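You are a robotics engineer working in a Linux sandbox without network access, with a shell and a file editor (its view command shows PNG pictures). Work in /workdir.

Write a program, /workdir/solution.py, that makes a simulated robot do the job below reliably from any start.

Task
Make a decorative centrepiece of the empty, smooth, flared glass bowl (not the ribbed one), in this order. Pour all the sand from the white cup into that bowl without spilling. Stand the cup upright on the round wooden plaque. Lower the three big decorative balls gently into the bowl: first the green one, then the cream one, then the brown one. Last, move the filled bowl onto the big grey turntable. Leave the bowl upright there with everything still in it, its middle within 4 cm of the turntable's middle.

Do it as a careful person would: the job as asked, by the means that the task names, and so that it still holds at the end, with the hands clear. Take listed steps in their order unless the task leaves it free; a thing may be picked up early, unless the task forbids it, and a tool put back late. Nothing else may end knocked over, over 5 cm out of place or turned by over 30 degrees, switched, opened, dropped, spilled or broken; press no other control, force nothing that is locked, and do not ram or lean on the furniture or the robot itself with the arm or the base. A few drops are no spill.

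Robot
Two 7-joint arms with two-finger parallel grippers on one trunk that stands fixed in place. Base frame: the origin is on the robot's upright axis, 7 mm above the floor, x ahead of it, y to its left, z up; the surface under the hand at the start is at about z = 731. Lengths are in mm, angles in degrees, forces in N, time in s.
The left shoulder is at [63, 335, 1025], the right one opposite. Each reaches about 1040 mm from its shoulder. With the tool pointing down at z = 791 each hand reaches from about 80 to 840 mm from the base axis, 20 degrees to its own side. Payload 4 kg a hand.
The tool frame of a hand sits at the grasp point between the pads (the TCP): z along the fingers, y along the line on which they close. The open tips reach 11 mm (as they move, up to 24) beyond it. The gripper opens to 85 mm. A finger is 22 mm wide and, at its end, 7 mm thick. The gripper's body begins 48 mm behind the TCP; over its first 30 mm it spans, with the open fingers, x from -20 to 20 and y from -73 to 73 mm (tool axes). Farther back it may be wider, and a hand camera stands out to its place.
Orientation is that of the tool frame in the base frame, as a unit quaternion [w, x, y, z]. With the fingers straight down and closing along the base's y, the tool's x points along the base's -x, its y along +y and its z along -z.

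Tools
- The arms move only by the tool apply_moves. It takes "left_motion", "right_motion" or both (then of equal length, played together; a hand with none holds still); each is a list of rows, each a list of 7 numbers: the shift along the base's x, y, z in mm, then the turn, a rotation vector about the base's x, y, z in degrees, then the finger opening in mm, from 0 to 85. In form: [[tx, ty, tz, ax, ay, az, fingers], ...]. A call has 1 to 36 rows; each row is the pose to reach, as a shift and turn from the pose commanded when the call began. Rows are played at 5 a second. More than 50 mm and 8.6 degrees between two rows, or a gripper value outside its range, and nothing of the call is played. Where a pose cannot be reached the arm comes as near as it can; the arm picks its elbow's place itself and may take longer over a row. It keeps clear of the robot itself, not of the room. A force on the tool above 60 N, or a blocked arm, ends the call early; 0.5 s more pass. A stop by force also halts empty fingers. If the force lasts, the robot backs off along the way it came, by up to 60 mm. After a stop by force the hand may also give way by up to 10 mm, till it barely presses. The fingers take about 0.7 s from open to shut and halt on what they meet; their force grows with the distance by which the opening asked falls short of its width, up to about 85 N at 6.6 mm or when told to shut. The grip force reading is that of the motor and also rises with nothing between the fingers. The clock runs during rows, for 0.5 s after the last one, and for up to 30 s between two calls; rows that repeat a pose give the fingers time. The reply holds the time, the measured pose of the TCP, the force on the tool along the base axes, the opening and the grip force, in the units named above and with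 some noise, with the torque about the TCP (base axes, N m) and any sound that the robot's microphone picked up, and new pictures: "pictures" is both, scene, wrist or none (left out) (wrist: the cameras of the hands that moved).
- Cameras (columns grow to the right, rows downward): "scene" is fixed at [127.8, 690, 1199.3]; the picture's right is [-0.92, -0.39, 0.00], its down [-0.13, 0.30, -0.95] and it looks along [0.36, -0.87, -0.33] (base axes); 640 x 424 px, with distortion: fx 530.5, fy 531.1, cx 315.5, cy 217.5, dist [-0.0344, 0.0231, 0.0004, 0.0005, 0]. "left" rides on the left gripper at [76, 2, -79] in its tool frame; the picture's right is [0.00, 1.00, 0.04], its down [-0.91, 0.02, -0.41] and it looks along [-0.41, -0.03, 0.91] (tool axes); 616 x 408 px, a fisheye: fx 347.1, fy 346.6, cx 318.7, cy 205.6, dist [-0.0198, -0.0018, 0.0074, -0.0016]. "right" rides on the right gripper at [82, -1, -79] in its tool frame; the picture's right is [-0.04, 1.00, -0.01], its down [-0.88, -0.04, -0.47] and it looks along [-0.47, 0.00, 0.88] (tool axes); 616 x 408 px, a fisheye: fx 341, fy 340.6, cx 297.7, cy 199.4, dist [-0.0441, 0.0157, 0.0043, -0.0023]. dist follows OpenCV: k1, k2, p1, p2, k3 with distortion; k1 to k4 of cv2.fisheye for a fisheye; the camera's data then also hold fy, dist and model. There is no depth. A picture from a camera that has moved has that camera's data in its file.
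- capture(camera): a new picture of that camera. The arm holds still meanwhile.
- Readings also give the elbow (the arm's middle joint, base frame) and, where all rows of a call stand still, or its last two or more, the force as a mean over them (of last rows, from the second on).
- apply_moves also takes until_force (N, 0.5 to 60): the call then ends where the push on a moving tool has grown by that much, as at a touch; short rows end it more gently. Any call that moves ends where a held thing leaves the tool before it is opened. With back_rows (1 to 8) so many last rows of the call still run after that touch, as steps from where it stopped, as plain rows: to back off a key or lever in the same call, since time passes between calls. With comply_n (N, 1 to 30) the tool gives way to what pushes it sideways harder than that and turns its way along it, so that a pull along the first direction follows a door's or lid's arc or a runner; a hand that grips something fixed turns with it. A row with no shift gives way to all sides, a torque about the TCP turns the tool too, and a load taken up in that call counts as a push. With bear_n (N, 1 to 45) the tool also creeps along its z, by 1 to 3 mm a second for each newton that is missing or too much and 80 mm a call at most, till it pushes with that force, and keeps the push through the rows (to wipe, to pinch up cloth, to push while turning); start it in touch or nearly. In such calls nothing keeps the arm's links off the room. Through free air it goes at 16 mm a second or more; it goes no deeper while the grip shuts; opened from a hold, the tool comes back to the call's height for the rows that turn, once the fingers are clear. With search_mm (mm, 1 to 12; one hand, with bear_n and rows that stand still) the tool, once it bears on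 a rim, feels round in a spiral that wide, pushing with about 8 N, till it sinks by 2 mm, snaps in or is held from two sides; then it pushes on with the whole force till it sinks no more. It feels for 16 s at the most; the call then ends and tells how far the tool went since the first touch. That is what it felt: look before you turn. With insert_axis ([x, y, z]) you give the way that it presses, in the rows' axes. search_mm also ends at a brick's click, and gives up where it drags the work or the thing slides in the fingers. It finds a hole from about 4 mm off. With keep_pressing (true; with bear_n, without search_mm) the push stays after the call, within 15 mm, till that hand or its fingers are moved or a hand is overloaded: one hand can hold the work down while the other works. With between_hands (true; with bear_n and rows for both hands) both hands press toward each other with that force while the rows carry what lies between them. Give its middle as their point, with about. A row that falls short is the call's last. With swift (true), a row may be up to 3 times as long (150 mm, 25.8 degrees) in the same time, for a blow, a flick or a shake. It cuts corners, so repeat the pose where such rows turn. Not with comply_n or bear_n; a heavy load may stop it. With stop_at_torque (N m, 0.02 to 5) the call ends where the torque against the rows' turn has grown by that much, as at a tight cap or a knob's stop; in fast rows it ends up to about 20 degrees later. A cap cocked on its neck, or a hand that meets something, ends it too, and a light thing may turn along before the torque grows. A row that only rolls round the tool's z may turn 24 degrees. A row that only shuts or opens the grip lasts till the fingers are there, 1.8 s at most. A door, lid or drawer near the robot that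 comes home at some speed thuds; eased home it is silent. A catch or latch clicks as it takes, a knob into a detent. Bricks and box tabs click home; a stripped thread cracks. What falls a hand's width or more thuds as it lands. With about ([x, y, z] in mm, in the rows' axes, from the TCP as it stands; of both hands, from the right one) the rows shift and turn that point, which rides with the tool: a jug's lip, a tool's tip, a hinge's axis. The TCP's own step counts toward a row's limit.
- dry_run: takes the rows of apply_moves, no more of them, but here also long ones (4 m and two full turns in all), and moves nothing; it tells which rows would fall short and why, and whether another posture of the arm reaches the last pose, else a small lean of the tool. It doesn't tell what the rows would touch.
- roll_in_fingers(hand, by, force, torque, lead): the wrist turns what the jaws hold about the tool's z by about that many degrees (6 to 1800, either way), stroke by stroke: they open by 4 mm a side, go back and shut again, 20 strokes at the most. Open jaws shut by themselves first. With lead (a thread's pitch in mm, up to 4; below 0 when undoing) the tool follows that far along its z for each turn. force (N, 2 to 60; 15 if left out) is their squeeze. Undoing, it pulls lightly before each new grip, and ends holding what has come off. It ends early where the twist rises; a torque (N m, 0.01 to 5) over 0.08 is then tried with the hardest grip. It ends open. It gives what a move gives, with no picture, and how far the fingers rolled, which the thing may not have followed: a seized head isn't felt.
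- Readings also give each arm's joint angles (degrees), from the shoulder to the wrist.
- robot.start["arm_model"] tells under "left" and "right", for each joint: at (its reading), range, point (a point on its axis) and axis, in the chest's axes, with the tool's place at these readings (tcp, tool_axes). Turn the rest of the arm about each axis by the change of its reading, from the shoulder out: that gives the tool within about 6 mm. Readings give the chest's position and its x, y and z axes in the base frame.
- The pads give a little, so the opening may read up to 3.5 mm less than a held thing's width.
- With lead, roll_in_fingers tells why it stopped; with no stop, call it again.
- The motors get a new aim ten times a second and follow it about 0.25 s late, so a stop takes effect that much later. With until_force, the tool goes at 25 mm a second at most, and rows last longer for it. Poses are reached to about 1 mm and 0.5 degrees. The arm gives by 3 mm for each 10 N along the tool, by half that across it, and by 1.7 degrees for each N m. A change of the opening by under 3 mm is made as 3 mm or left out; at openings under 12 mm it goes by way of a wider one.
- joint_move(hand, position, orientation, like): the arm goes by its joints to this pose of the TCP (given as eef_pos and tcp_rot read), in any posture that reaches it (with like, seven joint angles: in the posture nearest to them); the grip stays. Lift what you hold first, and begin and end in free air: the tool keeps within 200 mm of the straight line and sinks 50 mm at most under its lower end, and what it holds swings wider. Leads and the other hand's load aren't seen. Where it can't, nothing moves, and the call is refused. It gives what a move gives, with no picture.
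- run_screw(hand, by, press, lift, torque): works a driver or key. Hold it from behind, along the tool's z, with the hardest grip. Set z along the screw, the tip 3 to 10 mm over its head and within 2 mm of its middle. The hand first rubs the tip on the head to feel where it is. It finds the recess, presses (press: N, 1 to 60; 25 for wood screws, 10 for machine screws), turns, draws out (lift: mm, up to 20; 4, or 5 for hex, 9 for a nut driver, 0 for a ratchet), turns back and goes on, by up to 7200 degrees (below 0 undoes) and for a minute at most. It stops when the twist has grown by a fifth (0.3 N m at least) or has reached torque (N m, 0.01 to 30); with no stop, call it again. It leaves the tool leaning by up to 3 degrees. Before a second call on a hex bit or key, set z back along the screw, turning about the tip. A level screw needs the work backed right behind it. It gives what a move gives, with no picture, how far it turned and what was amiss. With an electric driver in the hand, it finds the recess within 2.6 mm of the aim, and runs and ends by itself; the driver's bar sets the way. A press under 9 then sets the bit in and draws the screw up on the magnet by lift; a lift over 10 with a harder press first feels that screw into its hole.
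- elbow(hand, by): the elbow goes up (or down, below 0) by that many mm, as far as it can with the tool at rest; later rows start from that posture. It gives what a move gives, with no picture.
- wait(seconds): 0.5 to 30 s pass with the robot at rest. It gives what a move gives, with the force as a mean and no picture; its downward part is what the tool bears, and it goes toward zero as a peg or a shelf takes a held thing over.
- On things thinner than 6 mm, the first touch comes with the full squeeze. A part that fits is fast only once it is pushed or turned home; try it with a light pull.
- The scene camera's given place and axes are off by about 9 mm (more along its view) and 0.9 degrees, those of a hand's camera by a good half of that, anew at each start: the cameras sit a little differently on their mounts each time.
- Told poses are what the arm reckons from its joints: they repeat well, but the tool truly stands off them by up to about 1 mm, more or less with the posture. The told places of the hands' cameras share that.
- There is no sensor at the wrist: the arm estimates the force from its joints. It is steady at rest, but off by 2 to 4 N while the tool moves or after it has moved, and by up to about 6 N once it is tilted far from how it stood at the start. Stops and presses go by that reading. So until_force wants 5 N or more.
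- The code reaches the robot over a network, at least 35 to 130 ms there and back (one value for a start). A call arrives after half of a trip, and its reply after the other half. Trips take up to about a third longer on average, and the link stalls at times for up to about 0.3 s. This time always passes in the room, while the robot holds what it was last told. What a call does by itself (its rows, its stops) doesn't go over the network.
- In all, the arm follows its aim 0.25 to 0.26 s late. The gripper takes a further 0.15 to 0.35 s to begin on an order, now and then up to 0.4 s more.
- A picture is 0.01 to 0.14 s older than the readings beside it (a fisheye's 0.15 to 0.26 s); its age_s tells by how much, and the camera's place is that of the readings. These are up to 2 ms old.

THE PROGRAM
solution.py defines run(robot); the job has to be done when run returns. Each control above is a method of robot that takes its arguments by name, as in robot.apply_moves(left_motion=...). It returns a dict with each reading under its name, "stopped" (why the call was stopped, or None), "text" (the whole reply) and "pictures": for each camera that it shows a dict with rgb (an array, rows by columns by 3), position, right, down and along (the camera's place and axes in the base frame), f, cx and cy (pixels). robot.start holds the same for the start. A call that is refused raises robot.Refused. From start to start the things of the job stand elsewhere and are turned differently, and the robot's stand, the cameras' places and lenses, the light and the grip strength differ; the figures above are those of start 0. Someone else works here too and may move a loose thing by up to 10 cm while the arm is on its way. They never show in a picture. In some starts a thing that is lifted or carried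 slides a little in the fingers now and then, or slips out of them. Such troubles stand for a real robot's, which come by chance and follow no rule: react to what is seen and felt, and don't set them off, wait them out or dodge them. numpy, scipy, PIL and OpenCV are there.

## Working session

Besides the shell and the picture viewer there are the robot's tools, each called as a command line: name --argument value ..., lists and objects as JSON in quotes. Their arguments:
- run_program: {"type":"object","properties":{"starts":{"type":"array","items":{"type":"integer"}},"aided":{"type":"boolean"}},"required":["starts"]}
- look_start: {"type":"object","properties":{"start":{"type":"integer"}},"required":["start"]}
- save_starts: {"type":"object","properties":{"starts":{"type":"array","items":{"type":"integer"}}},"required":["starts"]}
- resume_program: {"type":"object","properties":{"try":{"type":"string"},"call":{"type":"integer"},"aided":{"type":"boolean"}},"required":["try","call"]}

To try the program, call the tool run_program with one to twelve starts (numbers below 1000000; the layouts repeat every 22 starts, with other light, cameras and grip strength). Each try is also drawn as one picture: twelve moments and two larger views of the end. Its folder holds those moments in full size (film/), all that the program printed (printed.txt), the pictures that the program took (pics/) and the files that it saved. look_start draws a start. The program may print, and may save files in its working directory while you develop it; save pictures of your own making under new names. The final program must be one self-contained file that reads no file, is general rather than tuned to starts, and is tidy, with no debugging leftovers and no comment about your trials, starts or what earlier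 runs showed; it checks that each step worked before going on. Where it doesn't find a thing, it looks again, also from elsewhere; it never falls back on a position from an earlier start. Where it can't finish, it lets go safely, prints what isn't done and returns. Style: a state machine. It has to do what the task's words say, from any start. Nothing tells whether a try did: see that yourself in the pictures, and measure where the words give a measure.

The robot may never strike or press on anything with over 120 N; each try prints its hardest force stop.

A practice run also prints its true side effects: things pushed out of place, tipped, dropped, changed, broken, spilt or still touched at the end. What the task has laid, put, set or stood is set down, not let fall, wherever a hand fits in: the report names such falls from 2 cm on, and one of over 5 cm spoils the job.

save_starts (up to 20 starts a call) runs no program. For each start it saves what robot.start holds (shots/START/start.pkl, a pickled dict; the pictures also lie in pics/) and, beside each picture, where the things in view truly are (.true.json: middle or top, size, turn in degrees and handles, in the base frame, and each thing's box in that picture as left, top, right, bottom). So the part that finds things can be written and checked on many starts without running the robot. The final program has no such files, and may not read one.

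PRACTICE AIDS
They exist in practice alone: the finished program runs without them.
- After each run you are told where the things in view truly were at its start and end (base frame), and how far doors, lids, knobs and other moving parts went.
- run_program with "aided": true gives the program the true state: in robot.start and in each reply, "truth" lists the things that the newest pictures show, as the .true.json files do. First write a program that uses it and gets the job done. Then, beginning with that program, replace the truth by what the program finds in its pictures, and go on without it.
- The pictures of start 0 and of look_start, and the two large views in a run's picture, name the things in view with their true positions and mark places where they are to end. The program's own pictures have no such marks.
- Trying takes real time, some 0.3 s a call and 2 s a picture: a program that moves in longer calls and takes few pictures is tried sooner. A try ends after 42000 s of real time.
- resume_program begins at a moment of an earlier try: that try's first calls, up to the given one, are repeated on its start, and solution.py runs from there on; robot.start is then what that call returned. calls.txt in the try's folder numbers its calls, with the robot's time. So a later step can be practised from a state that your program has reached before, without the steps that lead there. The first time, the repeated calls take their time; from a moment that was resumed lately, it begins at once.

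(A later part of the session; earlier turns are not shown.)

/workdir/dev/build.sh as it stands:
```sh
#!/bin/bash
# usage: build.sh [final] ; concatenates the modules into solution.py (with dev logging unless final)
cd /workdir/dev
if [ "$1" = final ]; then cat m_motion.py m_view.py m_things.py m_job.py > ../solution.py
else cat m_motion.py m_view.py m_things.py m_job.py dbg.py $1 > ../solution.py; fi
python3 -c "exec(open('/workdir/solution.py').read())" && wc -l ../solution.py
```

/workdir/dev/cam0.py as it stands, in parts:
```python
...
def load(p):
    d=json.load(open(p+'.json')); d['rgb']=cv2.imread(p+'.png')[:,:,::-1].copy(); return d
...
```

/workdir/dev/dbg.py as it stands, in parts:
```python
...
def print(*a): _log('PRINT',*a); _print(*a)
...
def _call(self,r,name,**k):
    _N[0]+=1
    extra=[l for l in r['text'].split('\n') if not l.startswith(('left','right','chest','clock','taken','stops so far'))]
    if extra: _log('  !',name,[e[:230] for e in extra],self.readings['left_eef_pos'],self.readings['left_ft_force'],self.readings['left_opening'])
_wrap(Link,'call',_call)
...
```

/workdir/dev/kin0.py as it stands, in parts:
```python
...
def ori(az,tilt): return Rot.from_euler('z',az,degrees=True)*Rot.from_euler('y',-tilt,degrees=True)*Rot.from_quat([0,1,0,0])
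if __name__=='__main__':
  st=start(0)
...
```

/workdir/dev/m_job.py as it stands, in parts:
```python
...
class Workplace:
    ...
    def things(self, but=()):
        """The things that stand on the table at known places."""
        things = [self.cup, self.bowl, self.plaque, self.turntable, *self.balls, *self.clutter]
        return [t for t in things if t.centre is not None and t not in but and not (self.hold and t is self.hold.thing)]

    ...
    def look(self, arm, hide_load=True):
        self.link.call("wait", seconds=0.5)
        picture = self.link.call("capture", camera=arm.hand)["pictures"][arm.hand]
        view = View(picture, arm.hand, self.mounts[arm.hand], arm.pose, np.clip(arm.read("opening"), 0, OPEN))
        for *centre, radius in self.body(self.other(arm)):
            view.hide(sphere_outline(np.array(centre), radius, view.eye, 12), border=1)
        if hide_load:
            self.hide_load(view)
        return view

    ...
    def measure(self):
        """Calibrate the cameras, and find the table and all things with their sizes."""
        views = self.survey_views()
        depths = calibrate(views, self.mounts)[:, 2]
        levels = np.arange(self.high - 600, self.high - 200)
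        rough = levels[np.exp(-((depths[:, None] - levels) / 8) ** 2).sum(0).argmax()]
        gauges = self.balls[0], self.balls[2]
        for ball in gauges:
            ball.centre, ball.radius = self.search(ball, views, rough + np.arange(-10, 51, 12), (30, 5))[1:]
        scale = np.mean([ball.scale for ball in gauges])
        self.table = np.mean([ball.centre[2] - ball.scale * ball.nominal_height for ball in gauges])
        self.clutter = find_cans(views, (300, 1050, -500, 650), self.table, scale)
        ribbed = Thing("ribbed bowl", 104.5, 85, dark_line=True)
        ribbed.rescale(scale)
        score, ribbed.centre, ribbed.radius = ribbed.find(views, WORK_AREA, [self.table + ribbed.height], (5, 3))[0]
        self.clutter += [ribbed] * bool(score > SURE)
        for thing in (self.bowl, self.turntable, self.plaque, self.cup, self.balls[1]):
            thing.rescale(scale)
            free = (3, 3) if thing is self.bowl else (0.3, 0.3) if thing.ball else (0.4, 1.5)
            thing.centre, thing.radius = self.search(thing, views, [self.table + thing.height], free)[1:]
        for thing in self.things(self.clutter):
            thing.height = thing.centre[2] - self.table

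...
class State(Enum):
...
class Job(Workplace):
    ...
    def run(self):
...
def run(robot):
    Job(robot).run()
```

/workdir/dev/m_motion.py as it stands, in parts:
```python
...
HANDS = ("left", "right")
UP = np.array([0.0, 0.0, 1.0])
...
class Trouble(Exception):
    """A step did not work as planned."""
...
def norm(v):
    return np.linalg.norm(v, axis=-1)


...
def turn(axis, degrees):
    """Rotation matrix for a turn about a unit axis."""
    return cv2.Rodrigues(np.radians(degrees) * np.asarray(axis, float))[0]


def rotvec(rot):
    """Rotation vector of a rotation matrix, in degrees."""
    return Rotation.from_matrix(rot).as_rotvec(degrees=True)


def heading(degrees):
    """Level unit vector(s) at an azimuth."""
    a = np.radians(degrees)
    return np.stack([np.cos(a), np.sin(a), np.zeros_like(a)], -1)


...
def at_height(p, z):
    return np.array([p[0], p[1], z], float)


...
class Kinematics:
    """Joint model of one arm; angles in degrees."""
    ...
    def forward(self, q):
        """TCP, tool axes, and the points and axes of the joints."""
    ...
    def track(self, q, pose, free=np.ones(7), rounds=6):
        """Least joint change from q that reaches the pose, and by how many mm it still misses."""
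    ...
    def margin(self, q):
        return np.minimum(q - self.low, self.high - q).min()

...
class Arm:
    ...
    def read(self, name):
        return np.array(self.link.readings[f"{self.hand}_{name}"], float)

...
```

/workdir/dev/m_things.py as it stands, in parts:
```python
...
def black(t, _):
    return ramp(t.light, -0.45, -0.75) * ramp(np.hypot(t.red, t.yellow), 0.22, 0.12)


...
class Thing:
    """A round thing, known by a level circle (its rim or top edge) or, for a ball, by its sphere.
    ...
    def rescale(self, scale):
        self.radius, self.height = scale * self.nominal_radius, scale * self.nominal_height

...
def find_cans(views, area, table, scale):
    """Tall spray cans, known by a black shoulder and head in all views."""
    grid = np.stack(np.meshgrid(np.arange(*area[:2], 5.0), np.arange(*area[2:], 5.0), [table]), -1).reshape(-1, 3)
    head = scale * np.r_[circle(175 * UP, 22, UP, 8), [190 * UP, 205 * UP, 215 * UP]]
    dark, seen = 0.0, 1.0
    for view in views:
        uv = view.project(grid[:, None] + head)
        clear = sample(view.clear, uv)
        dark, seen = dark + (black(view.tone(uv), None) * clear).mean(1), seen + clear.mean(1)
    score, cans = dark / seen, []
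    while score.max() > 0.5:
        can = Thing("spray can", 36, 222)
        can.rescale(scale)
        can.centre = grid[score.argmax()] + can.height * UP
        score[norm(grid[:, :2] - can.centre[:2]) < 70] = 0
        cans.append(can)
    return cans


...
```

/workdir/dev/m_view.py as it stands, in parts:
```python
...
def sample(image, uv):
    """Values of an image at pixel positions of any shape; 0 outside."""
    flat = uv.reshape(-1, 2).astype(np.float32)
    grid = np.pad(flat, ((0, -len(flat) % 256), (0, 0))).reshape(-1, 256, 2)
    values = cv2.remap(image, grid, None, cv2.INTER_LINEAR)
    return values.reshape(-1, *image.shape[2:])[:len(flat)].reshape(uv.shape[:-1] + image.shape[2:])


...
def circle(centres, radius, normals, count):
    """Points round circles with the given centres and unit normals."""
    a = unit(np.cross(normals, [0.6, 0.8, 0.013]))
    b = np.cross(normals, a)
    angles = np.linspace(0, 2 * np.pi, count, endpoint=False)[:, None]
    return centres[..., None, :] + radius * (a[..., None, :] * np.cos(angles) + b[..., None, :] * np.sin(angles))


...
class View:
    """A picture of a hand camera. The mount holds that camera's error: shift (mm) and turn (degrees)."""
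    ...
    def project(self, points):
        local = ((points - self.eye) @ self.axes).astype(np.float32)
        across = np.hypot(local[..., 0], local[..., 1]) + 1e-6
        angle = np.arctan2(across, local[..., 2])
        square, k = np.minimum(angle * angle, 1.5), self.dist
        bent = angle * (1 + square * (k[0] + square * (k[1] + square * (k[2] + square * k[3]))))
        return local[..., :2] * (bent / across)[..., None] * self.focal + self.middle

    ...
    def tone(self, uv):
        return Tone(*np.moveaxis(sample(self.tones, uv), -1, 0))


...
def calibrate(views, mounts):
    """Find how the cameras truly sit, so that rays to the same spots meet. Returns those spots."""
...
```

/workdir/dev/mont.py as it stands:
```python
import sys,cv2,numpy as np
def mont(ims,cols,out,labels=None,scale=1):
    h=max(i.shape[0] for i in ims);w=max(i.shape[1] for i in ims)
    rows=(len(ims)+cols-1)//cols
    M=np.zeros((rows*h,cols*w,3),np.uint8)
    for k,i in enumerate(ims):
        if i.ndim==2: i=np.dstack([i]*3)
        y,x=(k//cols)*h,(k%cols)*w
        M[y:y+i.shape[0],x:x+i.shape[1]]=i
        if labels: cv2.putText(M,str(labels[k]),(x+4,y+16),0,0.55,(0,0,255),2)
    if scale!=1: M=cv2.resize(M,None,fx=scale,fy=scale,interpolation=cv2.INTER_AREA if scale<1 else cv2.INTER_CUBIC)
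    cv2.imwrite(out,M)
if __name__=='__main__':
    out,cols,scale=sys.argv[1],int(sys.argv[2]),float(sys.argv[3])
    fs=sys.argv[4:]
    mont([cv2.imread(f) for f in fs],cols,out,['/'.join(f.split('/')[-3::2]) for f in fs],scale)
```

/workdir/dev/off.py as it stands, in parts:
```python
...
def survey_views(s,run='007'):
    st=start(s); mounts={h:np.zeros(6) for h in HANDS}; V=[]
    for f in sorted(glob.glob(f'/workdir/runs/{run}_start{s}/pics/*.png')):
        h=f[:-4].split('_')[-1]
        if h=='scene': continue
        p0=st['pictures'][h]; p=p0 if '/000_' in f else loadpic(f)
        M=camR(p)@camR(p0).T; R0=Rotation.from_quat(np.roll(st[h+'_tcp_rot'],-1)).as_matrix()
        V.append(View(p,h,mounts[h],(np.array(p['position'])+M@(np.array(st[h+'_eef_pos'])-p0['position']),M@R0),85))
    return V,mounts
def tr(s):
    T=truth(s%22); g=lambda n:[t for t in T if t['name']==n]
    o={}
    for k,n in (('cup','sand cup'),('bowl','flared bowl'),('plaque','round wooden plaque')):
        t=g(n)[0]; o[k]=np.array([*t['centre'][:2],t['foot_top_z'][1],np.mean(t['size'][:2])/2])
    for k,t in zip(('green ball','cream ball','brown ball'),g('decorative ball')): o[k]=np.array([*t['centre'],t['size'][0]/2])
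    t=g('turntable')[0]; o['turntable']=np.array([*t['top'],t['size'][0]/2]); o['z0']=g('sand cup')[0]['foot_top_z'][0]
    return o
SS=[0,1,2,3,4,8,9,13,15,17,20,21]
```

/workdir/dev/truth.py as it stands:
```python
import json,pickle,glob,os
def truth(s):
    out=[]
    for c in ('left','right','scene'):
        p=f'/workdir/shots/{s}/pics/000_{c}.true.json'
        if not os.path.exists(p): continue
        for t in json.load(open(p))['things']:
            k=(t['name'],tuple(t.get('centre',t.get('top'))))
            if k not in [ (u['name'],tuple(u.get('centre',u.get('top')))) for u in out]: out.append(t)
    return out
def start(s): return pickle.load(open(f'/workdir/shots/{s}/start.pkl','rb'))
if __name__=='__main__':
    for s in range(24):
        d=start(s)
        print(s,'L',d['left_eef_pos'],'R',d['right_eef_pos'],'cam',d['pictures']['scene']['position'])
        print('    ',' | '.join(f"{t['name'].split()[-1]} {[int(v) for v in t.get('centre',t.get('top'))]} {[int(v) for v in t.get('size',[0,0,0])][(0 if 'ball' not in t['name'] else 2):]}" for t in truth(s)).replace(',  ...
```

```bash
cd /workdir; cat >> dev/off.py <<'EOF'
import pickle
def run_views(run,ids=None):
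    d=pickle.load(open(f'/workdir/runs/{run}/views.pkl','rb'))
    fs=[f for f in sorted(glob.glob(f'/workdir/runs/{run}/pics/*.png')) if '/000_' not in f]
    V={}
    for i,(m,pic,hand,pose,op,n) in enumerate(d['views']):
        if ids is not None and i not in ids: continue
        pic=dict(pic); pic['rgb']=cv2.imread(fs[i])[:,:,::-1].copy()
        v=View(pic,hand,d['mounts'][hand],pose,op); v.own=v.clear.copy()
        v.clear=np.unpackbits(m)[:v.clear.size].reshape(v.clear.shape).astype(np.float32); v.id=i; v.pose=pose; v.op=op; v.file=fs[i]; V[i]=v
    return V
EOF
cat > dev/t4.py <<'EOF'
from off import *
for s in SS+['008']:
    if s=='008': V=list(run_views('008_start0',range(9)).values()); s=0
    else:
        V,m=survey_views(s); calibrate(V,m); V=V[2:]
    T=tr(s); sc=T['green ball'][3]/32.6; table=T['z0']
    area=(300,1050,-500,650)
    grid = np.stack(np.meshgrid(np.arange(*area[:2], 5.0), np.arange(*area[2:], 5.0), [table]), -1).reshape(-1, 3)
    head = sc * np.r_[circle(175 * UP, 22, UP, 8), [190 * UP, 205 * UP, 215 * UP]]
    dark, seen = 0.0, 1.0
    for view in V:
        uv = view.project(grid[:, None] + head); clear = sample(view.clear, uv)
        dark, seen = dark + (black(view.tone(uv), None) * clear).mean(1), seen + clear.mean(1)
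    score=dark/seen; o=[]
    for _ in range(3):
        i=score.argmax(); o.append(f'{score[i]:.2f}/{seen[i]-1:.1f}@{grid[i,:2]}'); score[norm(grid-grid[i])<70]=0
    print(s,len(V),*o,[ (t['name'][:5],[int(x) for x in t['centre'][:2]]) for t in truth(s) if 'can' in t['name']], T['bowl'][:2])
EOF
cd dev; python3 t4.py
```

```text
0 10 0.82/5.1@[820. 170.] 0.50/1.0@[ 330. -120.] 0.50/1.0@[300. 300.] [] [702.  85.]
1 10 0.81/5.0@[925. 145.] 0.50/1.0@[320. 320.] 0.48/1.0@[ 355. -105.] [] [798.  64.]
2 10 0.81/7.0@[ 755. -180.] 0.54/1.2@[350. 325.] 0.50/1.0@[ 335. -125.] [('black', [790, -190]), ('black', [761, -182])] [675. -70.]
3 10 0.76/3.2@[855. 300.] 0.50/1.0@[300. 305.] 0.50/1.0@[305. 380.] [] [724. 153.]
4 10 0.78/3.9@[870. 210.] 0.50/1.8@[ 340. -110.] 0.49/1.0@[310. 375.] [] [730. 113.]
8 10 0.80/4.1@[855. 140.] 0.49/1.0@[310. 340.] 0.48/1.1@[ 310. -125.] [] [742.  49.]
9 10 0.82/5.2@[910.  95.] 0.54/1.2@[ 300. -110.] 0.50/1.0@[305. 300.] [] [776.  55.]
13 10 0.80/4.0@[840. 270.] 0.50/1.0@[310. 325.] 0.45/1.2@[ 335. -120.] [] [725. 158.]
15 10 0.82/5.5@[875. 200.] 0.50/1.0@[300. 305.] 0.48/1.0@[365. 345.] [] [760. 135.]
17 10 0.78/5.4@[865.  95.] 0.51/1.2@[360. 330.] 0.50/1.0@[ 335. -135.] [] [729.   4.]
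20 10 0.81/7.0@[ 770. -100.] 0.54/1.2@[ 320. -130.] 0.50/1.0@[300. 280.] [] [700.  -7.]
21 10 0.80/6.0@[810. 145.] 0.56/1.4@[ 320. -135.] 0.50/1.0@[300. 290.] [] [698.  54.]
0 9 0.84/5.5@[820. 175.] 0.58/1.9@[320. 115.] 0.48/1.0@[310. 185.] [] [702.  85.]
```

```bash
cd /workdir; python3 dev/mont.py v/a.png 3 0.8 $(ls runs/008_start0/pics/*.png | grep -v 000_ | head -9); python3 - <<'EOF'
import sys; sys.path.insert(0,'dev')
from truth import *
import collections
c=collections.Counter()
for s in range(22):
    for t in truth(s): c[t['name']]+=1
print(c)
EOF
```

```text
Counter({'decorative ball': 66, 'sand cup': 22, 'flared bowl': 22, 'round wooden plaque': 22, 'turntable': 22, 'black can trigger': 3, 'ribbed bowl': 2, 'black spray paint can': 1})
```

View /workdir/v/a.png

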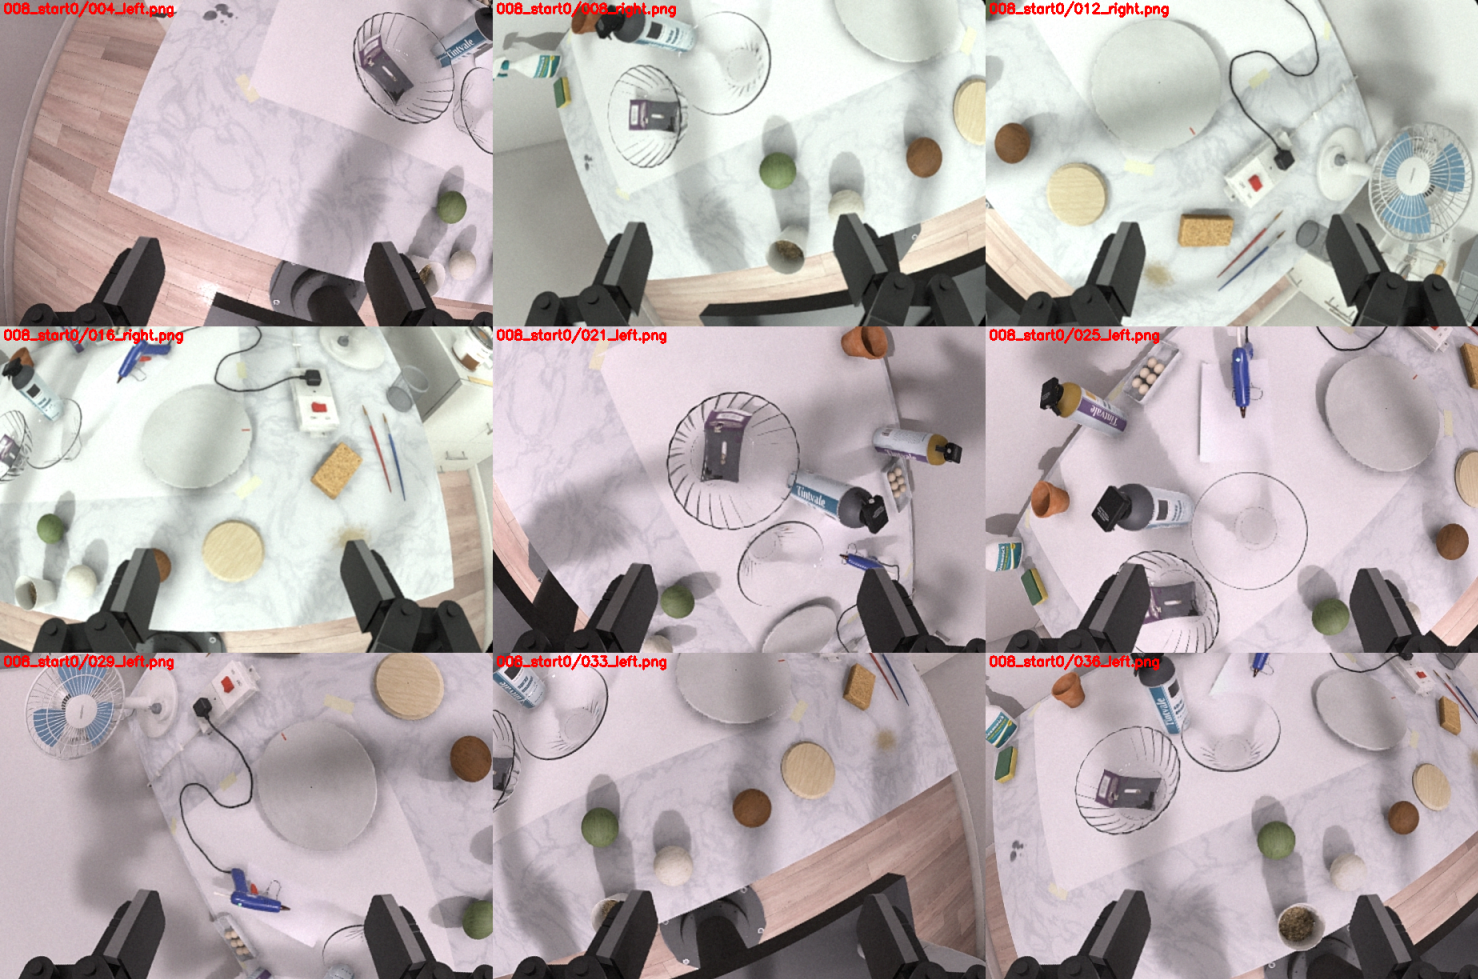

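```bash
cd /workdir/dev; python3 - <<'EOF'
s=open('m_things.py').read()
s=s.replace("while score.max() > 0.5:","while score.max() > 0.6:")
open('m_things.py','w').write(s)
s=open('m_job.py').read()
s=s.replace("find_cans(views, (300, 1050, -500, 650)","find_cans(views, (550, 1050, -500, 650)")
open('m_job.py','w').write(s)
EOF
cat > fake.py <<'EOF'
from off import *
f='/workdir/dev/m_job.py'; exec(compile(open(f).read(),f,'exec'))
CANS={0:(820,172),1:(925,145),2:(758,-181),3:(855,300),4:(870,210),8:(855,140),9:(910,95),13:(840,270),15:(875,200),17:(865,95),20:(770,-100),21:(810,145)}
if os.path.exists('/workdir/dev/cans.json'): CANS.update({int(k):v for k,v in json.load(open('/workdir/dev/cans.json')).items()})
class Fake:
    class Refused(Exception): pass
    def __init__(s,n):
        s.start=start(n); s.r={k:v for k,v in s.start.items() if k!='pictures'}; s.kin={h:Kinematics(s.start,h) for h in HANDS}; s.n=0; s.width=None; s.minmargin=99
        for h in HANDS: s.setq(h,np.array(s.r[h+'_joint angles']))
    def setq(s,h,q):
        p,R=s.kin[h].forward(q)[:2]; s.r[h+'_eef_pos']=p; s.r[h+'_tcp_rot']=np.roll(Rotation.from_matrix(R).as_quat(),1); s.r[h+'_joint angles']=q
        s.minmargin=min(s.minmargin,s.kin[h].margin(q))
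    def reply(s,stopped=None): s.n+=1; return dict(s.r,stopped=stopped,text='')
    def wait(s,**k): return s.reply()
    def joint_move(s,hand,position,orientation,like): s.setq(hand,np.array(like)); return s.reply()
    def apply_moves(s,until_force=None,**k):
        for key,rows in k.items():
            h=key.split('_')[0]; q=s.r[h+'_joint angles']; p,R=s.kin[h].forward(q)[:2]; last=np.zeros(7)
            assert len(rows)<=36
            for r in np.array(rows,float):
                assert norm(r[:3]-last[:3])<=50 and norm(rotvec(turn(r[3:6],1)@turn(last[3:6],1).T))<=8.6; last=r
                q,_=s.kin[h].track(q,(p+r[:3],turn(r[3:6],1)@R)); s.setq(h,q)
            w=s.width if h=='left' and s.width else 0
            s.r[h+'_opening']=max(r[6],w); s.r[h+'_gripper_force']=30*(r[6]<w)
        return s.reply()
class J(Job):
    def __init__(s,n,jitter=0,seed=0):
        super().__init__(Fake(n)); s.n=n; s.jitter=jitter; s.rng=np.random.default_rng(seed); s.looks=0
    def measure(s):
        s.survey_views(); T=tr(s.n); dz=truth(s.n)[0]; 
        s.table=T['z0']; sc=T['green ball'][3]/33
        for t,k in zip([s.cup,s.bowl,s.plaque,s.turntable,*s.balls],['cup','bowl','plaque','turntable','green ball','cream ball','brown ball']):
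            t.rescale(sc); t.centre=at_height(T[k],s.table+t.height)
        can=Thing('spray can',36,222); can.rescale(sc); can.centre=at_height(CANS.get(s.n%22,T['bowl'][:2]+[118,88]),s.table+can.height)
        rb=Thing('ribbed',104.5,85); rb.rescale(sc); rb.centre=at_height(T['bowl'][:2]+np.array([-6,206])*sc,s.table+rb.height)
        s.clutter=[can,rb]
        if s.jitter:
            t=s.rng.choice([s.cup,s.bowl,s.plaque,*s.balls]); c=t.centre
            for _ in range(200):
                t.centre=c+heading(s.rng.uniform(0,360))*s.rng.uniform(0.5,1)*s.jitter
                if all(norm(t.centre[:2]-o.centre[:2])>t.radius+o.radius+12 for o in s.things([t])): break
            else: t.centre=c
            LOG.append(f'moved {t.name} {(t.centre-c)[:2].round()}')
    def look(s,arm,**k): s.looks+=1
    def follow(s,*a,**k): return 0
    def notice(s,*a,**k): return False
    def check_hold(s): s.looks+=1
    def find_again(s,*a): raise Trouble('x')
    def sight_in_bowl(s,b,v):
        if not s.in_bowl and b is s.balls[0] and not hasattr(s,'rolled'):
            s.rolled=1; b.centre=s.bowl.centre+heading(s.rng.uniform(0,360))*17-44*s.bowl.scale*UP
        return True
    def sand_in_cup(s): return 0
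    def sand_in_bowl(s,*a): return 1
    def close_on(s,t,w,sq): s.link.robot.width=w-1; super().close_on(t,w,sq)
    def let_go(s,*a,**k): s.link.robot.width=None; super().let_go(*a,**k)
    def recover(s): return State.DONE
LOG=[]
_bp=best_plan
def best_plan(o,r,what,**k):
    t=time.time(); p,t_=_bp(o,r,what,**k); m=f'{"".join(w[0] for w in what.replace("the ","").split()[:3])}:{t_.margin:.0f}/{t_.clearance:.0f}'
    if not LOG or LOG[-1]!=m: LOG.append(m)
    return p,t_
_p=print
def print(*a): LOG.append(' '.join(map(str,a)).replace('The centrepiece is done; the bowl stands 0 mm from the turntable\'s middle.','OK'))
if __name__=='__main__':
    jit=float(sys.argv[1]); ss=eval(sys.argv[2]); seed=int(sys.argv[3]) if len(sys.argv)>3 else 0
    for n in ss:
        LOG.clear(); t=time.time(); j=J(n,jit,n+100*seed); j.run()
        if len(sys.argv)<=4 or 'OK' not in LOG or j.link.robot.minmargin<3: _p(n,*LOG,f'| mm {j.link.robot.minmargin:.0f} calls {j.link.robot.n} looks {j.looks} {time.time()-t:.0f}s',flush=True)
EOF
python3 fake.py 0 'range(22)'
```

```text
0 gc:14/61 p:14/21 sco:17/23 ggb:51/42 lgb:51/33 gcb:46/53 lcb:46/30 gbb:42/39 lbb:40/54 gb:20/62 cbt:27/23 OK | mm 14 calls 102 looks 58 2s
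1 gc:14/63 p:14/18 sco:33/24 ggb:45/55 lgb:32/33 gcb:45/55 lcb:38/41 gbb:29/55 lbb:29/31 gb:41/67 cbt:46/20 OK | mm 14 calls 101 looks 58 2s
2 gc:12/47 p:12/20 sco:26/27 ggb:43/20 lgb:44/18 gcb:46/53 lcb:46/32 gbb:47/32 lbb:46/36 gb:29/46 cbt:29/15 OK | mm 12 calls 101 looks 58 2s
3 gc:15/66 p:15/15 sco:21/21 ggb:46/37 lgb:44/39 gcb:41/56 lcb:33/72 gbb:50/35 lbb:43/54 gb:40/70 cbt:50/29 OK | mm 11 calls 102 looks 58 2s
4 gc:14/72 p:14/15 sco:23/21 ggb:47/29 lgb:41/36 gcb:36/36 lcb:38/49 gbb:19/56 lbb:19/24 gb:24/70 cbt:36/29 OK | mm 14 calls 102 looks 58 2s
5 gc:12/62 p:12/19 sco:15/24 ggb:43/37 lgb:43/37 gcb:50/55 lcb:51/28 gbb:32/55 lbb:31/50 gb:31/67 cbt:42/15 OK | mm 6 calls 101 looks 58 2s
6 gc:12/55 p:12/21 sco:21/27 ggb:52/40 lgb:49/32 gcb:36/53 lcb:31/33 gbb:40/53 lbb:40/32 gb:23/60 cbt:32/26 OK | mm 12 calls 101 looks 58 2s
7 gc:19/63 p:19/15 sco:22/21 ggb:48/41 lgb:43/38 gcb:27/56 lcb:27/26 gbb:39/56 lbb:37/67 gb:26/70 cbt:29/12 OK | mm 18 calls 101 looks 58 2s
8 gc:14/26 p:13/15 sco:30/21 ggb:45/37 lgb:24/40 gcb:35/56 lcb:33/51 gbb:28/56 lbb:27/20 gb:32/70 cbt:37/9 OK | mm 13 calls 102 looks 58 2s
9 gc:13/55 p:13/21 sco:31/27 ggb:46/24 lgb:17/24 gcb:45/53 lcb:36/27 gbb:47/31 lbb:32/43 gb:42/61 cbt:47/18 OK | mm 13 calls 101 looks 58 2s
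10 gc:13/35 p:14/15 sco:36/21 ggb:37/35 lgb:25/34 gcb:48/56 lcb:43/47 gbb:39/56 lbb:34/73 gb:28/70 cbt:33/12 OK | mm 14 calls 101 looks 58 2s
11 gc:13/62 p:13/17 sco:35/22 ggb:44/44 lgb:32/34 gcb:35/56 lcb:20/44 gbb:42/34 lbb:41/44 gb:47/69 cbt:47/13 OK | mm 13 calls 101 looks 58 2s
12 gc:19/63 p:19/15 sco:20/21 ggb:47/35 lgb:45/39 gcb:43/52 lcb:36/56 gbb:42/52 lbb:42/29 gb:24/70 cbt:28/12 OK | mm 8 calls 102 looks 58 2s
13 gc:14/68 p:14/19 sco:18/24 ggb:48/37 lgb:48/37 gcb:27/55 lcb:27/38 gbb:46/55 lbb:44/58 gb:30/67 cbt:41/28 OK | mm 13 calls 101 looks 58 2s
14 gc:15/63 p:15/18 sco:33/24 ggb:45/38 lgb:43/33 gcb:36/36 lcb:30/26 gbb:34/55 lbb:27/50 gb:37/67 cbt:46/17 OK | mm 15 calls 101 looks 58 2s
15 gc:13/55 p:13/21 sco:25/27 ggb:49/51 lgb:40/31 gcb:53/53 lcb:53/25 gbb:40/53 lbb:40/52 gb:27/62 cbt:33/8 OK | mm 13 calls 101 looks 58 2s
16 gc:14/62 p:14/21 sco:20/27 ggb:54/41 lgb:51/35 gcb:50/53 lcb:35/31 gbb:39/36 lbb:39/37 gb:24/62 cbt:32/23 OK | mm 14 calls 101 looks 58 2s
17 gc:12/52 p:12/22 sco:28/26 ggb:49/50 lgb:37/32 gcb:55/52 lcb:52/39 gbb:44/52 lbb:44/44 gb:28/58 cbt:34/26 OK | mm 12 calls 101 looks 58 2s
18 gc:12/59 p:12/18 sco:33/24 ggb:47/36 lgb:43/32 gcb:51/55 lcb:21/30 gbb:53/34 lbb:42/54 gb:35/64 cbt:42/15 OK | mm 12 calls 101 looks 58 2s
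19 gc:12/49 p:12/22 sco:10/27 ggb:34/41 lgb:36/30 gcb:36/52 lcb:36/36 gbb:57/52 lbb:57/54 gb:12/59 cbt:21/27 OK | mm 8 calls 101 looks 58 2s
20 gc:14/54 p:14/21 sco:24/27 ggb:55/33 lgb:56/25 gcb:39/53 lcb:39/26 gbb:35/53 lbb:31/23 gb:23/57 SET_BOWL: there is no clear way to carry the bowl to the turntable | mm 14 calls 86 looks 53 2s
21 gc:11/52 p:11/22 sco:19/26 ggb:29/30 lgb:31/32 gcb:35/52 lcb:35/34 gbb:51/44 lbb:51/40 gb:36/58 cbt:46/26 OK | mm 12 calls 101 looks 58 2s
```

```bash
cd /workdir; dev/build.sh
```

```text
1593 ../solution.py
```

run_program --starts '[0]' --aided true

```text
start 0: the program ran to its end; ended at 511 s after 293 calls; force stops 0; side effects: none; picture: runs/009_start0/film.png
truly, at the start (base frame, mm): sand cup middle [356.0, 110.0, 773.0], turned -59.0 degrees; flared bowl middle [702.0, 85.0, 777.0], turned -89.0 degrees; round wooden plaque middle [468.0, -310.0, 737.0], turned 144.0 degrees; decorative ball middle [499.0, 85.0, 764.0], turned -19.0 degrees; decorative ball middle [397.0, -9.0, 764.0], turned -86.0 degrees; decorative ball middle [438.0, -167.0, 764.0], turned -60.0 degrees; turntable top [699.0, -238.0, 757.0], turned -89.0 degrees
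truly, at the end (base frame, mm): sand cup middle [467.0, -308.0, 784.0], turned -18.0 degrees; flared bowl middle [703.0, -246.0, 803.0], turned -108.0 degrees; round wooden plaque middle [468.0, -310.0, 737.0], turned 144.0 degrees; decorative ball middle [692.0, -259.0, 803.0], turned -35.0 degrees; decorative ball middle [723.0, -215.0, 841.0], turned 23.0 degrees; decorative ball middle [732.0, -279.0, 851.0], turned -57.0 degrees; turntable top [699.0, -238.0, 757.0], turned -90.0 degrees
truly, parts that move: black can trigger turns from 0 (shut) to 17 (open) degrees: -0 at the start, -0 to -0 on the way, -0 at the end; turntable plate turns from 0 (shut) to 360 (open) degrees: 0 at the start, -1.5 to 0 on the way, -1.4 at the end; outlet switch turns from -14 (shut) to 14 (open) degrees: 14 at the start, 14 to 14 on the way, 14 at the end; loaded glue stick slides from 0 (shut) to 97 (open) mm: 29.2 at the start, 29.2 to 29.2 on the way, 29.2 at the end; wire stand turns from 0 (shut) to 60 (open) degrees: 0 at the start, 0 to 0 on the way, 0 at the end; glue gun trigger turns from 0 (shut) to 18 (open) degrees: -0 at the start, -0 to -0 on the way, -0 at the end; gold can trigger turns from 0 (shut) to 17 (open) degrees: -0 at the start, -0 to -0 on the way, -0 at the end
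LOWER_BALL: the bowl does not stay in its place
The centrepiece is done; the bowl stands 10 mm from the turntable's middle.
```

```bash
cd /workdir; grep -v '   find' runs/009_start0/log.txt | sed -e 's/  */ /g' -e 's/\[ /[/g' | cut -c1-190
```

```text
[0 0s] STATE survey
[28 66s] table 730.5 {'left': array([-0.9, -3.9, 8.6, -0. , 0.1, -0.1]), 'right': array([-2.1, -1.7, 2.6, 0.2, -0.2, -0.2])} [('spray can', array([820. , 175. , 953.6]), ''), ('ribbed bowl',
[28 66s] STATE grip_cup
[29 86s] plan grip the cup margin 14 clear 61 qend [23. 40. 3. 112. 3. -32. -4.] 0.1s
[32 95s] sight white cup 0.76 moved 1.5 err [-0.7 1.3 1.2]
[32 95s] sight cream ball 0.55 moved 0.9 err [-0.5 -0.7 -0.1]
[32 95s] sight brown ball 0.81 moved 0.7 err [-0.5 0.4 0. ]
[35 98s] sight white cup 0.45 moved 1.3 err [-1. 2.2 2.1]
[38 103s] sight white cup 0.70 moved 0.9 err [-1.2 1.3 2.2]
[40 107s] closed white cup 67.1 62.579518945084246 67.5 47.8 q [-15.1 56.1 -7.7 127.1 106.6 -53.1 1.3]
[43 110s] held white cup v 12 0.64 d [-1.9 -3.3 -4.6] tilt 2.6 err [-2.2 -1.3 -2.3] op 67.5 47.7
[43 110s] STATE pour
[43 110s] plan pour margin 14 clear 19 qend [-14. 72. -50. 121. 7. -80. -106.] 0.0s
[46 116s] sight flared bowl 0.60 moved 0.9 err [1.2 1.1 -0.1]
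[46 116s] plan pour margin 14 clear 19 qend [-14. 72. -50. 121. 7. -80. -106.] 0.0s
[49 122s] held white cup v 14 0.28 d [-4.8 10.1 0.6] tilt 1.1 err [-2.3 9.7 -4.8] truetilt 3 op 67.5 47.5
[51 124s] sight flared bowl 0.68 moved 0.1 err [1.2 1. -0.1]
[51 124s] plan pour margin 26 clear 16 qend [-15. 71. -50. 119. 6. -77. -107.] 0.0s
[54 126s] held white cup v 16 0.18 d [-9.3 2.2 6.6] tilt 1.3 err [-12.4 11.8 2.5] truetilt 3 op 67.5 47.8
[56 127s] sight flared bowl 0.70 moved 0.0 err [1.2 1. -0.1]
[59 132s] sight flared bowl 0.77 moved 0.0 err [1.2 1. -0.1]
[67 157s] held white cup v 19 0.06 d [-4.3 -15.8 -21.1] tilt 2.8 err [-7.6 -6. -26.2] truetilt 3 op 67.5 43.6
[67 157s] sand v 19 0.005
[69 158s] sand v 20 0.992
[69 158s] STATE stand_cup
[69 158s] plan stand the cup on the plaque margin 17 clear 23 qend [56. 57. -4. 97. -3. -35. 2.] 0.0s
[72 163s] sight wooden plaque 0.74 moved 0.1 err [1.1 1.7 -1.4]
[75 168s] sight wooden plaque 0.71 moved 0.1 err [1. 1.9 -1.4]
[77 170s] held white cup v 23 0.54 d [-2.5 -11. 0.8] tilt 1.5 err [0.6 -0.6 -4.5] truetilt 3 op 67.5 44.5
[80 173s] held white cup v 24 0.46 d [0.8 -0.1 -1.5] tilt 1.3 err [0.9 -2.2 -4.4] truetilt 2 op 67.5 44.1
[82 174s] sight wooden plaque 0.71 moved 3.6 err [0.4 -1.7 -1.5]
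[84 178s] lowered [-0.1 -0.5 -2.8] F [3.6 -1.9 3.6] q [55.4 57.3 -3.4 97.5 -2.7 -33.3 2.7] rel bowl [-235. -398.2 93.4]
[92 188s] sight wooden plaque 0.41 moved 0.4 err [-0. -1.4 -1.5]
[92 188s] sight white cup 0.62 moved 4.2 err [0.7 -0.6 -0.1]
[93 192s] STATE grip_ball
[94 193s] plan grip the green ball margin 51 clear 42 qend [29. 34. 0. 87. -0. 59. 0.] 0.0s
[97 199s] sight green ball 0.78 moved 1.0 err [-0.3 -0.5 -0.6]
[97 199s] sight cream ball 0.53 moved 0.9 err [-0.6 -0.6 -0.1]
[100 202s] sight green ball 0.76 moved 0.4 err [-0.4 -0.8 -0.3]
[103 207s] sight green ball 0.67 moved 0.3 err [-0.6 -0.9 -0.1]
[105 211s] closed green ball 66.3 61.30186596314738 65.6 32.9 q [28.7 46. -0.7 94.4 0.7 39.7 -0.5]
[108 214s] held green ball v 31 0.59 d [-0.3 -0.9 0.3] tilt 0.0 err [-0.5 -0.8 0.6] op 65.6 32.7
[108 214s] STATE lower_ball
[108 214s] plan lower the green ball into the bowl margin 51 clear 33 qend [21. 53. 2. 63. -2. 55. 1.] 0.0s
[111 218s] held green ball v 32 0.40 d [0.2 -0. -0.3] tilt 9.9 err [-0.4 -0.4 -0.4] op 65.6 32.7
[111 218s] sight flared bowl 0.77 moved 1.9 err [-0. -0.5 -0.1]
[114 221s] held green ball v 33 0.20 d [1.1 0.7 -0.5] tilt 9.9 err [0.6 0.2 -0.3] op 65.6 32.4
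[114 221s] sight flared bowl 0.72 moved 0.1 err [-0. -0.6 -0.1]
[115 226s] lowered [0. -0.3 1. ] F [1. -1.5 1.7] q [21.2 58. 0.9 62.1 -1.1 50. 1. ] rel bowl [-4.7 1.4 52.6]
[123 236s] sight flared bowl 0.64 moved 2.1 err [0.1 -0.5 0.1]
[123 236s] inbowl green ball True [-3.9 -18.4 50.4]
[123 236s] STATE grip_ball
[124 239s] plan grip the cream ball margin 46 clear 54 qend [45. 31. 0. 92. -0. 57. 0.] 0.0s
[127 242s] sight cream ball 0.62 moved 1.1 err [-0.9 -0.3 -0.2]
[130 245s] sight cream ball 0.68 moved 0.5 err [-1.2 -0.7 -0.2]
[133 250s] sight cream ball 0.59 moved 0.3 err [-1.4 -0.5 -0.1]
[135 254s] closed cream ball 66.5 61.45507291661538 65.6 29.5 q [44.7 43.8 -1.1 99.9 1.5 36.3 -1.2]
[138 257s] held cream ball v 39 0.37 d [-1.3 -1.3 -0.2] tilt 0.0 err [-1.6 -0.8 -0.1] op 65.6 29.0
[138 257s] STATE lower_ball
[138 257s] plan lower the cream ball into the bowl margin 46 clear 31 qend [32. 47. 27. 73. -29. 45. -71.] 0.0s
[142 265s] held cream ball v 40 0.33 d [-0.5 0.4 0.6] tilt 20.0 err [1.2 -0.2 0.6] op 65.6 29.2
[142 265s] sight flared bowl 0.81 moved 1.2 err [1.4 -0.5 0.1]
[145 268s] held cream ball v 41 0.33 d [0.3 -0.3 -0.2] tilt 20.2 err [1.3 -1.1 0.5] op 65.6 29.0
[145 268s] sight flared bowl 0.72 moved 0.9 err [1.5 0.3 0.1]
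[146 271s] lowered [0.3 0.3 0.7] F [2.1 -2. -0.2] q [30.1 53.9 24.9 70.3 -30.6 41.4 -70.4] rel bowl [29.8 24.3 90.9]
[154 283s] sight flared bowl 0.61 moved 1.2 err [-0.4 -0.4 -0. ]
[154 283s] inbowl green ball True [-5.4 -18.1 48.4]
[154 283s] inbowl cream ball True [21.6 30.6 84.1]
[154 283s] STATE grip_ball
[155 285s] plan grip the brown ball margin 42 clear 35 qend [53. 50. -0. 56. -0. 75. 0.] 0.0s
[158 289s] sight brown ball 0.84 moved 1.0 err [-0.7 0.2 0.2]
[161 292s] sight brown ball 0.83 moved 0.6 err [-0.8 -0.3 0.6]
[164 297s] sight brown ball 0.71 moved 0.3 err [-1. -0.5 0.6]
[166 300s] closed brown ball 65.8 60.76973679909517 65.6 32.3 q [52.4 58.5 -0.5 63.9 0.4 57.6 0. ]
[169 303s] held brown ball v 47 0.59 d [-0.2 -0.1 -0.2] tilt 0.0 err [-0.5 -0.9 0.8] op 65.6 32.4
[169 303s] STATE lower_ball
[169 303s] plan lower the brown ball into the bowl margin 35 clear 49 qend [22. 58. -1. 42. 1. 70. 30.] 0.0s
[172 309s] held brown ball v 48 0.39 d [-0.2 -9.7 9.9] tilt 9.8 err [-1.1 -10. 10.4] op 65.6 33.0
[172 309s] sight flared bowl 0.77 moved 0.7 err [-1. -0. -0.]
[172 309s] plan lower the brown ball into the bowl margin 32 clear 40 qend [21. 57. -2. 45. 2. 68. 30.] 0.0s
[175 312s] held brown ball v 49 0.39 d [-0. -3. 3.4] tilt 10.1 err [-0.3 -13.2 13.4] op 65.6 32.9
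[175 312s] sight flared bowl 0.81 moved 0.2 err [-1.3 -0. -0. ]
[178 315s] held brown ball v 50 0.41 d [1.2 2.5 8.1] tilt 10.3 err [0.8 -10.4 21.9] op 65.6 32.2
[178 315s] sight flared bowl 0.73 moved 0.5 err [-1.7 0.3 -0. ]
[178 315s] plan lower the brown ball into the bowl margin 39 clear 38 qend [21. 57. -2. 46. 2. 67. 30.] 0.0s
[181 318s] held brown ball v 51 0.23 d [10.2 -13.6 -1. ] tilt 9.7 err [10.7 -24.3 20. ] op 65.6 32.9
[181 318s] sight flared bowl 0.81 moved 0.6 err [-1.2 -0. -0. ]
[184 321s] held brown ball v 52 0.49 d [9.2 -13.1 22.3] tilt 9.9 err [10.1 -23.7 43.8] op 65.6 32.6
[184 321s] sight flared bowl 0.50 moved 1.9 err [0.7 -0.3 -0. ]
[184 321s] plan lower the brown ball into the bowl margin 39 clear 40 qend [17. 53. -12. 57. 10. 61. 72.] 0.0s
[187 325s] held brown ball v 53 0.29 d [0.7 -7.8 -20. ] tilt 10.0 err [-14.5 -34.1 20.2] op 65.6 32.7
[187 325s] sight flared bowl 0.52 moved 2.8 err [-1.3 -2.3 -0. ]
[187 325s] plan lower the brown ball into the bowl margin 50 clear 68 qend [19. 52. -7. 57. 6. 61. 60.] 0.0s
[190 328s] held brown ball v 54 0.32 d [1.9 -1.8 -3.6] tilt 10.2 err [-2.7 -38. 18.9] op 65.6 31.9
[190 328s] sight flared bowl 0.49 moved 0.0 err [-1.3 -2.3 -0. ]
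[193 332s] held brown ball v 55 0.21 d [-9.8 17.3 1.5] tilt 10.5 err [-12.1 -21.2 20.5] op 65.6 32.5
[193 332s] sight flared bowl 0.51 moved 8.9 err [-0.8 0.5 -0. ]
[193 332s] PRINT LOWER_BALL: the bowl does not stay in its place
[193 332s] STATE recover
[197 345s] lowered [0.5 -0.7 0.1] F [1.9 -1.8 2.6] q [53.1 58.5 1. 63.9 -1.1 57.5 0.9] rel bowl [-244.4 -294.6 49.7]
[214 375s] inbowl green ball True [-5.1 -17.8 46.7]
[214 375s] inbowl cream ball True [10.3 35. 82.8]
[214 375s] inbowl brown ball False [-245. -293.8 49.3]
[220 387s] STATE grip_ball
[221 389s] plan grip the brown ball margin 42 clear 35 qend [53. 50. -0. 55. -0. 75. 0.] 0.0s
[224 393s] sight brown ball 0.84 moved 0.5 err [-0.5 -0.5 1.1]
[227 396s] sight brown ball 0.82 moved 0.1 err [-0.4 -0.6 1.1]
[230 401s] sight brown ball 0.73 moved 0.3 err [-0.4 -0.7 0.8]
[232 405s] closed brown ball 65.8 60.76973679909517 65.6 32.8 q [52.4 58.6 -0.7 63.5 0.6 57.9 -0.3]
[235 408s] held brown ball v 65 0.59 d [-0.7 -0.6 -0.2] tilt 0.0 err [-0.9 -0.9 0.8] op 65.6 32.7
[235 408s] STATE lower_ball
[235 408s] plan lower the brown ball into the bowl margin 36 clear 28 qend [22. 58. 2. 42. -2. 70. 16.] 0.0s
[238 414s] held brown ball v 66 0.37 d [0.9 -4. -0.7] tilt 9.8 err [1. -4.3 -0.1] op 65.6 32.5
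[238 414s] sight flared bowl 0.80 moved 0.3 err [-0.6 -0.4 0.3]
[241 417s] held brown ball v 67 0.54 d [-0.8 3.7 2.7] tilt 10.2 err [-0.3 -1.7 2.9] op 65.6 32.6
[241 417s] sight flared bowl 0.74 moved 0.7 err [-1.1 -0.1 0.3]
[242 420s] lowered [0.7 -0.4 0.9] F [1.5 -0.9 2.2] q [22.1 62.1 3.4 43.8 -3.4 64.1 16.8] rel bowl [37.4 -26.3 99.6]
[250 431s] sight flared bowl 0.64 moved 0.7 err [-0.6 -0.5 0.2]
[250 431s] inbowl green ball True [-5.4 -16.8 46.8]
[250 431s] inbowl cream ball True [10.3 35.3 83.9]
[250 431s] inbowl brown ball True [38.1 -25.2 96.1]
[250 431s] STATE grip_bowl
[253 436s] sight turntable 0.59 moved 0.2 err [0. 0.9 -2.4]
[254 438s] plan grip the bowl margin 20 clear 64 qend [20. 43. 0. 117. 1. -23. 89.] 0.1s
[257 445s] sight flared bowl 0.55 moved 1.1 err [-0.9 0.3 -0.5]
[260 447s] sight flared bowl 0.48 moved 1.4 err [-2.2 0.7 -0.7]
[263 452s] sight flared bowl 0.40 moved 0.7 err [-2.8 0.6 -1. ]
[265 457s] closed flared bowl 6.5 0.0 3.8 81.4 q [20.7 42.3 1. 116.6 2. -21.4 87.9]
[268 460s] held flared bowl v 74 0.34 d [-4.9 2.5 9.6] tilt 5.4 err [-10.2 3.8 -5.9] truetilt 5 op 3.8 81.5
[268 460s] STATE set_bowl
[268 460s] plan carry the bowl to the turntable margin 28 clear 23 qend [43. 53. 2. 74. -4. 14. 89.] 0.0s
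[273 470s] held flared bowl v 75 0.43 d [-1. 2.2 -0.1] tilt 0.7 err [-5.2 8.1 -0.3] truetilt 3 op 3.8 81.6
[273 470s] sight turntable 0.26 moved 0.9 err [-0.8 1. -2.4]
[275 473s] ! apply_moves ["stopped in row 7 (left hand): the force on the tool changed by as much as was asked; the commanded pose now lies on the row's line, as far along as the tool got"] 
[275 473s] lowered [-0.5 -0.3 3.7] F [2.3 -1.9 -2.4] q [43.2 53.6 2. 75. -4.4 11.9 89.5] rel bowl [-3.8 -330.7 123.8]
[279 480s] STATE inspect
[286 492s] sight turntable 0.36 moved 0.5 err [-0.6 0.6 -2.4]
[286 492s] sight flared bowl 0.72 moved 10.5 err [-0.6 -0.2 4.6]
[286 492s] inbowl green ball True [-11.1 -13.5 42.4]
[286 492s] inbowl cream ball True [19.9 30.8 80.3]
[286 492s] inbowl brown ball True [29.6 -33.5 90.9]
[292 504s] sight wooden plaque 0.32 moved 0.5 err [0.1 -1. -1.5]
[292 504s] sight white cup 0.61 moved 2.8 err [-0.5 -0.2 2.4]
[293 511s] PRINT The centrepiece is done; the bowl stands 10 mm from the turntable's middle.
[293 511s] real 870 cpu 38
```

View /workdir/runs/009_start0/film.png

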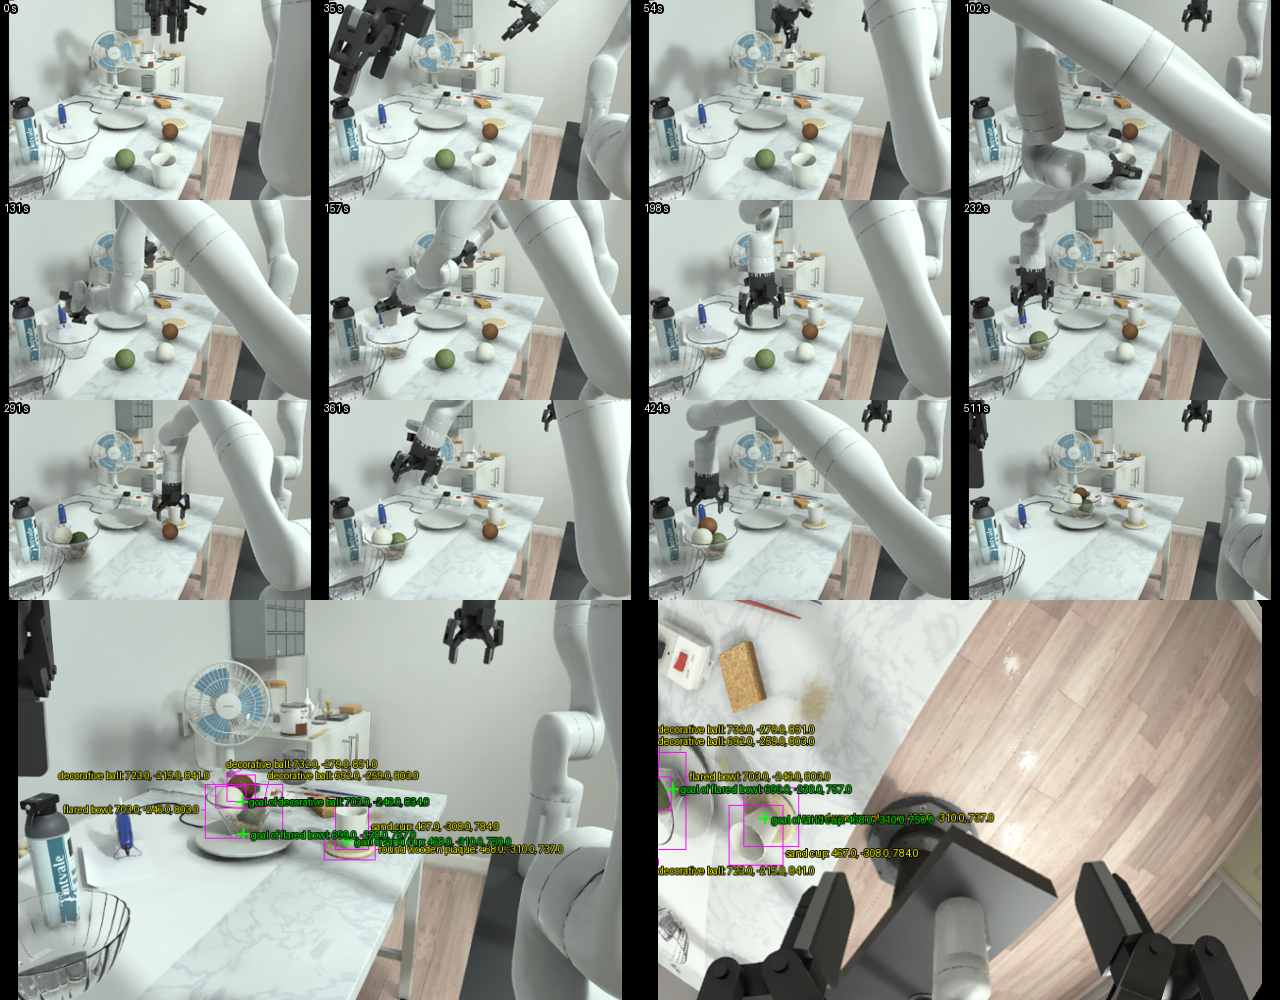

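```bash
cd /workdir; cat > dev/vw.py <<'EOF'
import sys,glob,cv2
sys.path.insert(0,'/workdir/dev')
from mont import mont
cols,scale=int(sys.argv[1]),float(sys.argv[2]); ims=[];L=[]
for a in sys.argv[3:]:
    if '_' in a: run=a; fs=[f for f in sorted(glob.glob(f'/workdir/runs/{run}/pics/*.png')) if '/000_' not in f]
    else: ims.append(cv2.imread(fs[int(a)])); L.append(run.replace('_start','/')+' v'+a)
mont(ims,cols,'/workdir/v/a.png',L,scale)
EOF
python3 dev/vw.py 4 0.62 009_start0 10 12 14 15 19 20 24 25 31 33 41 48 50 73 74 75
```

```text
(no output)
```

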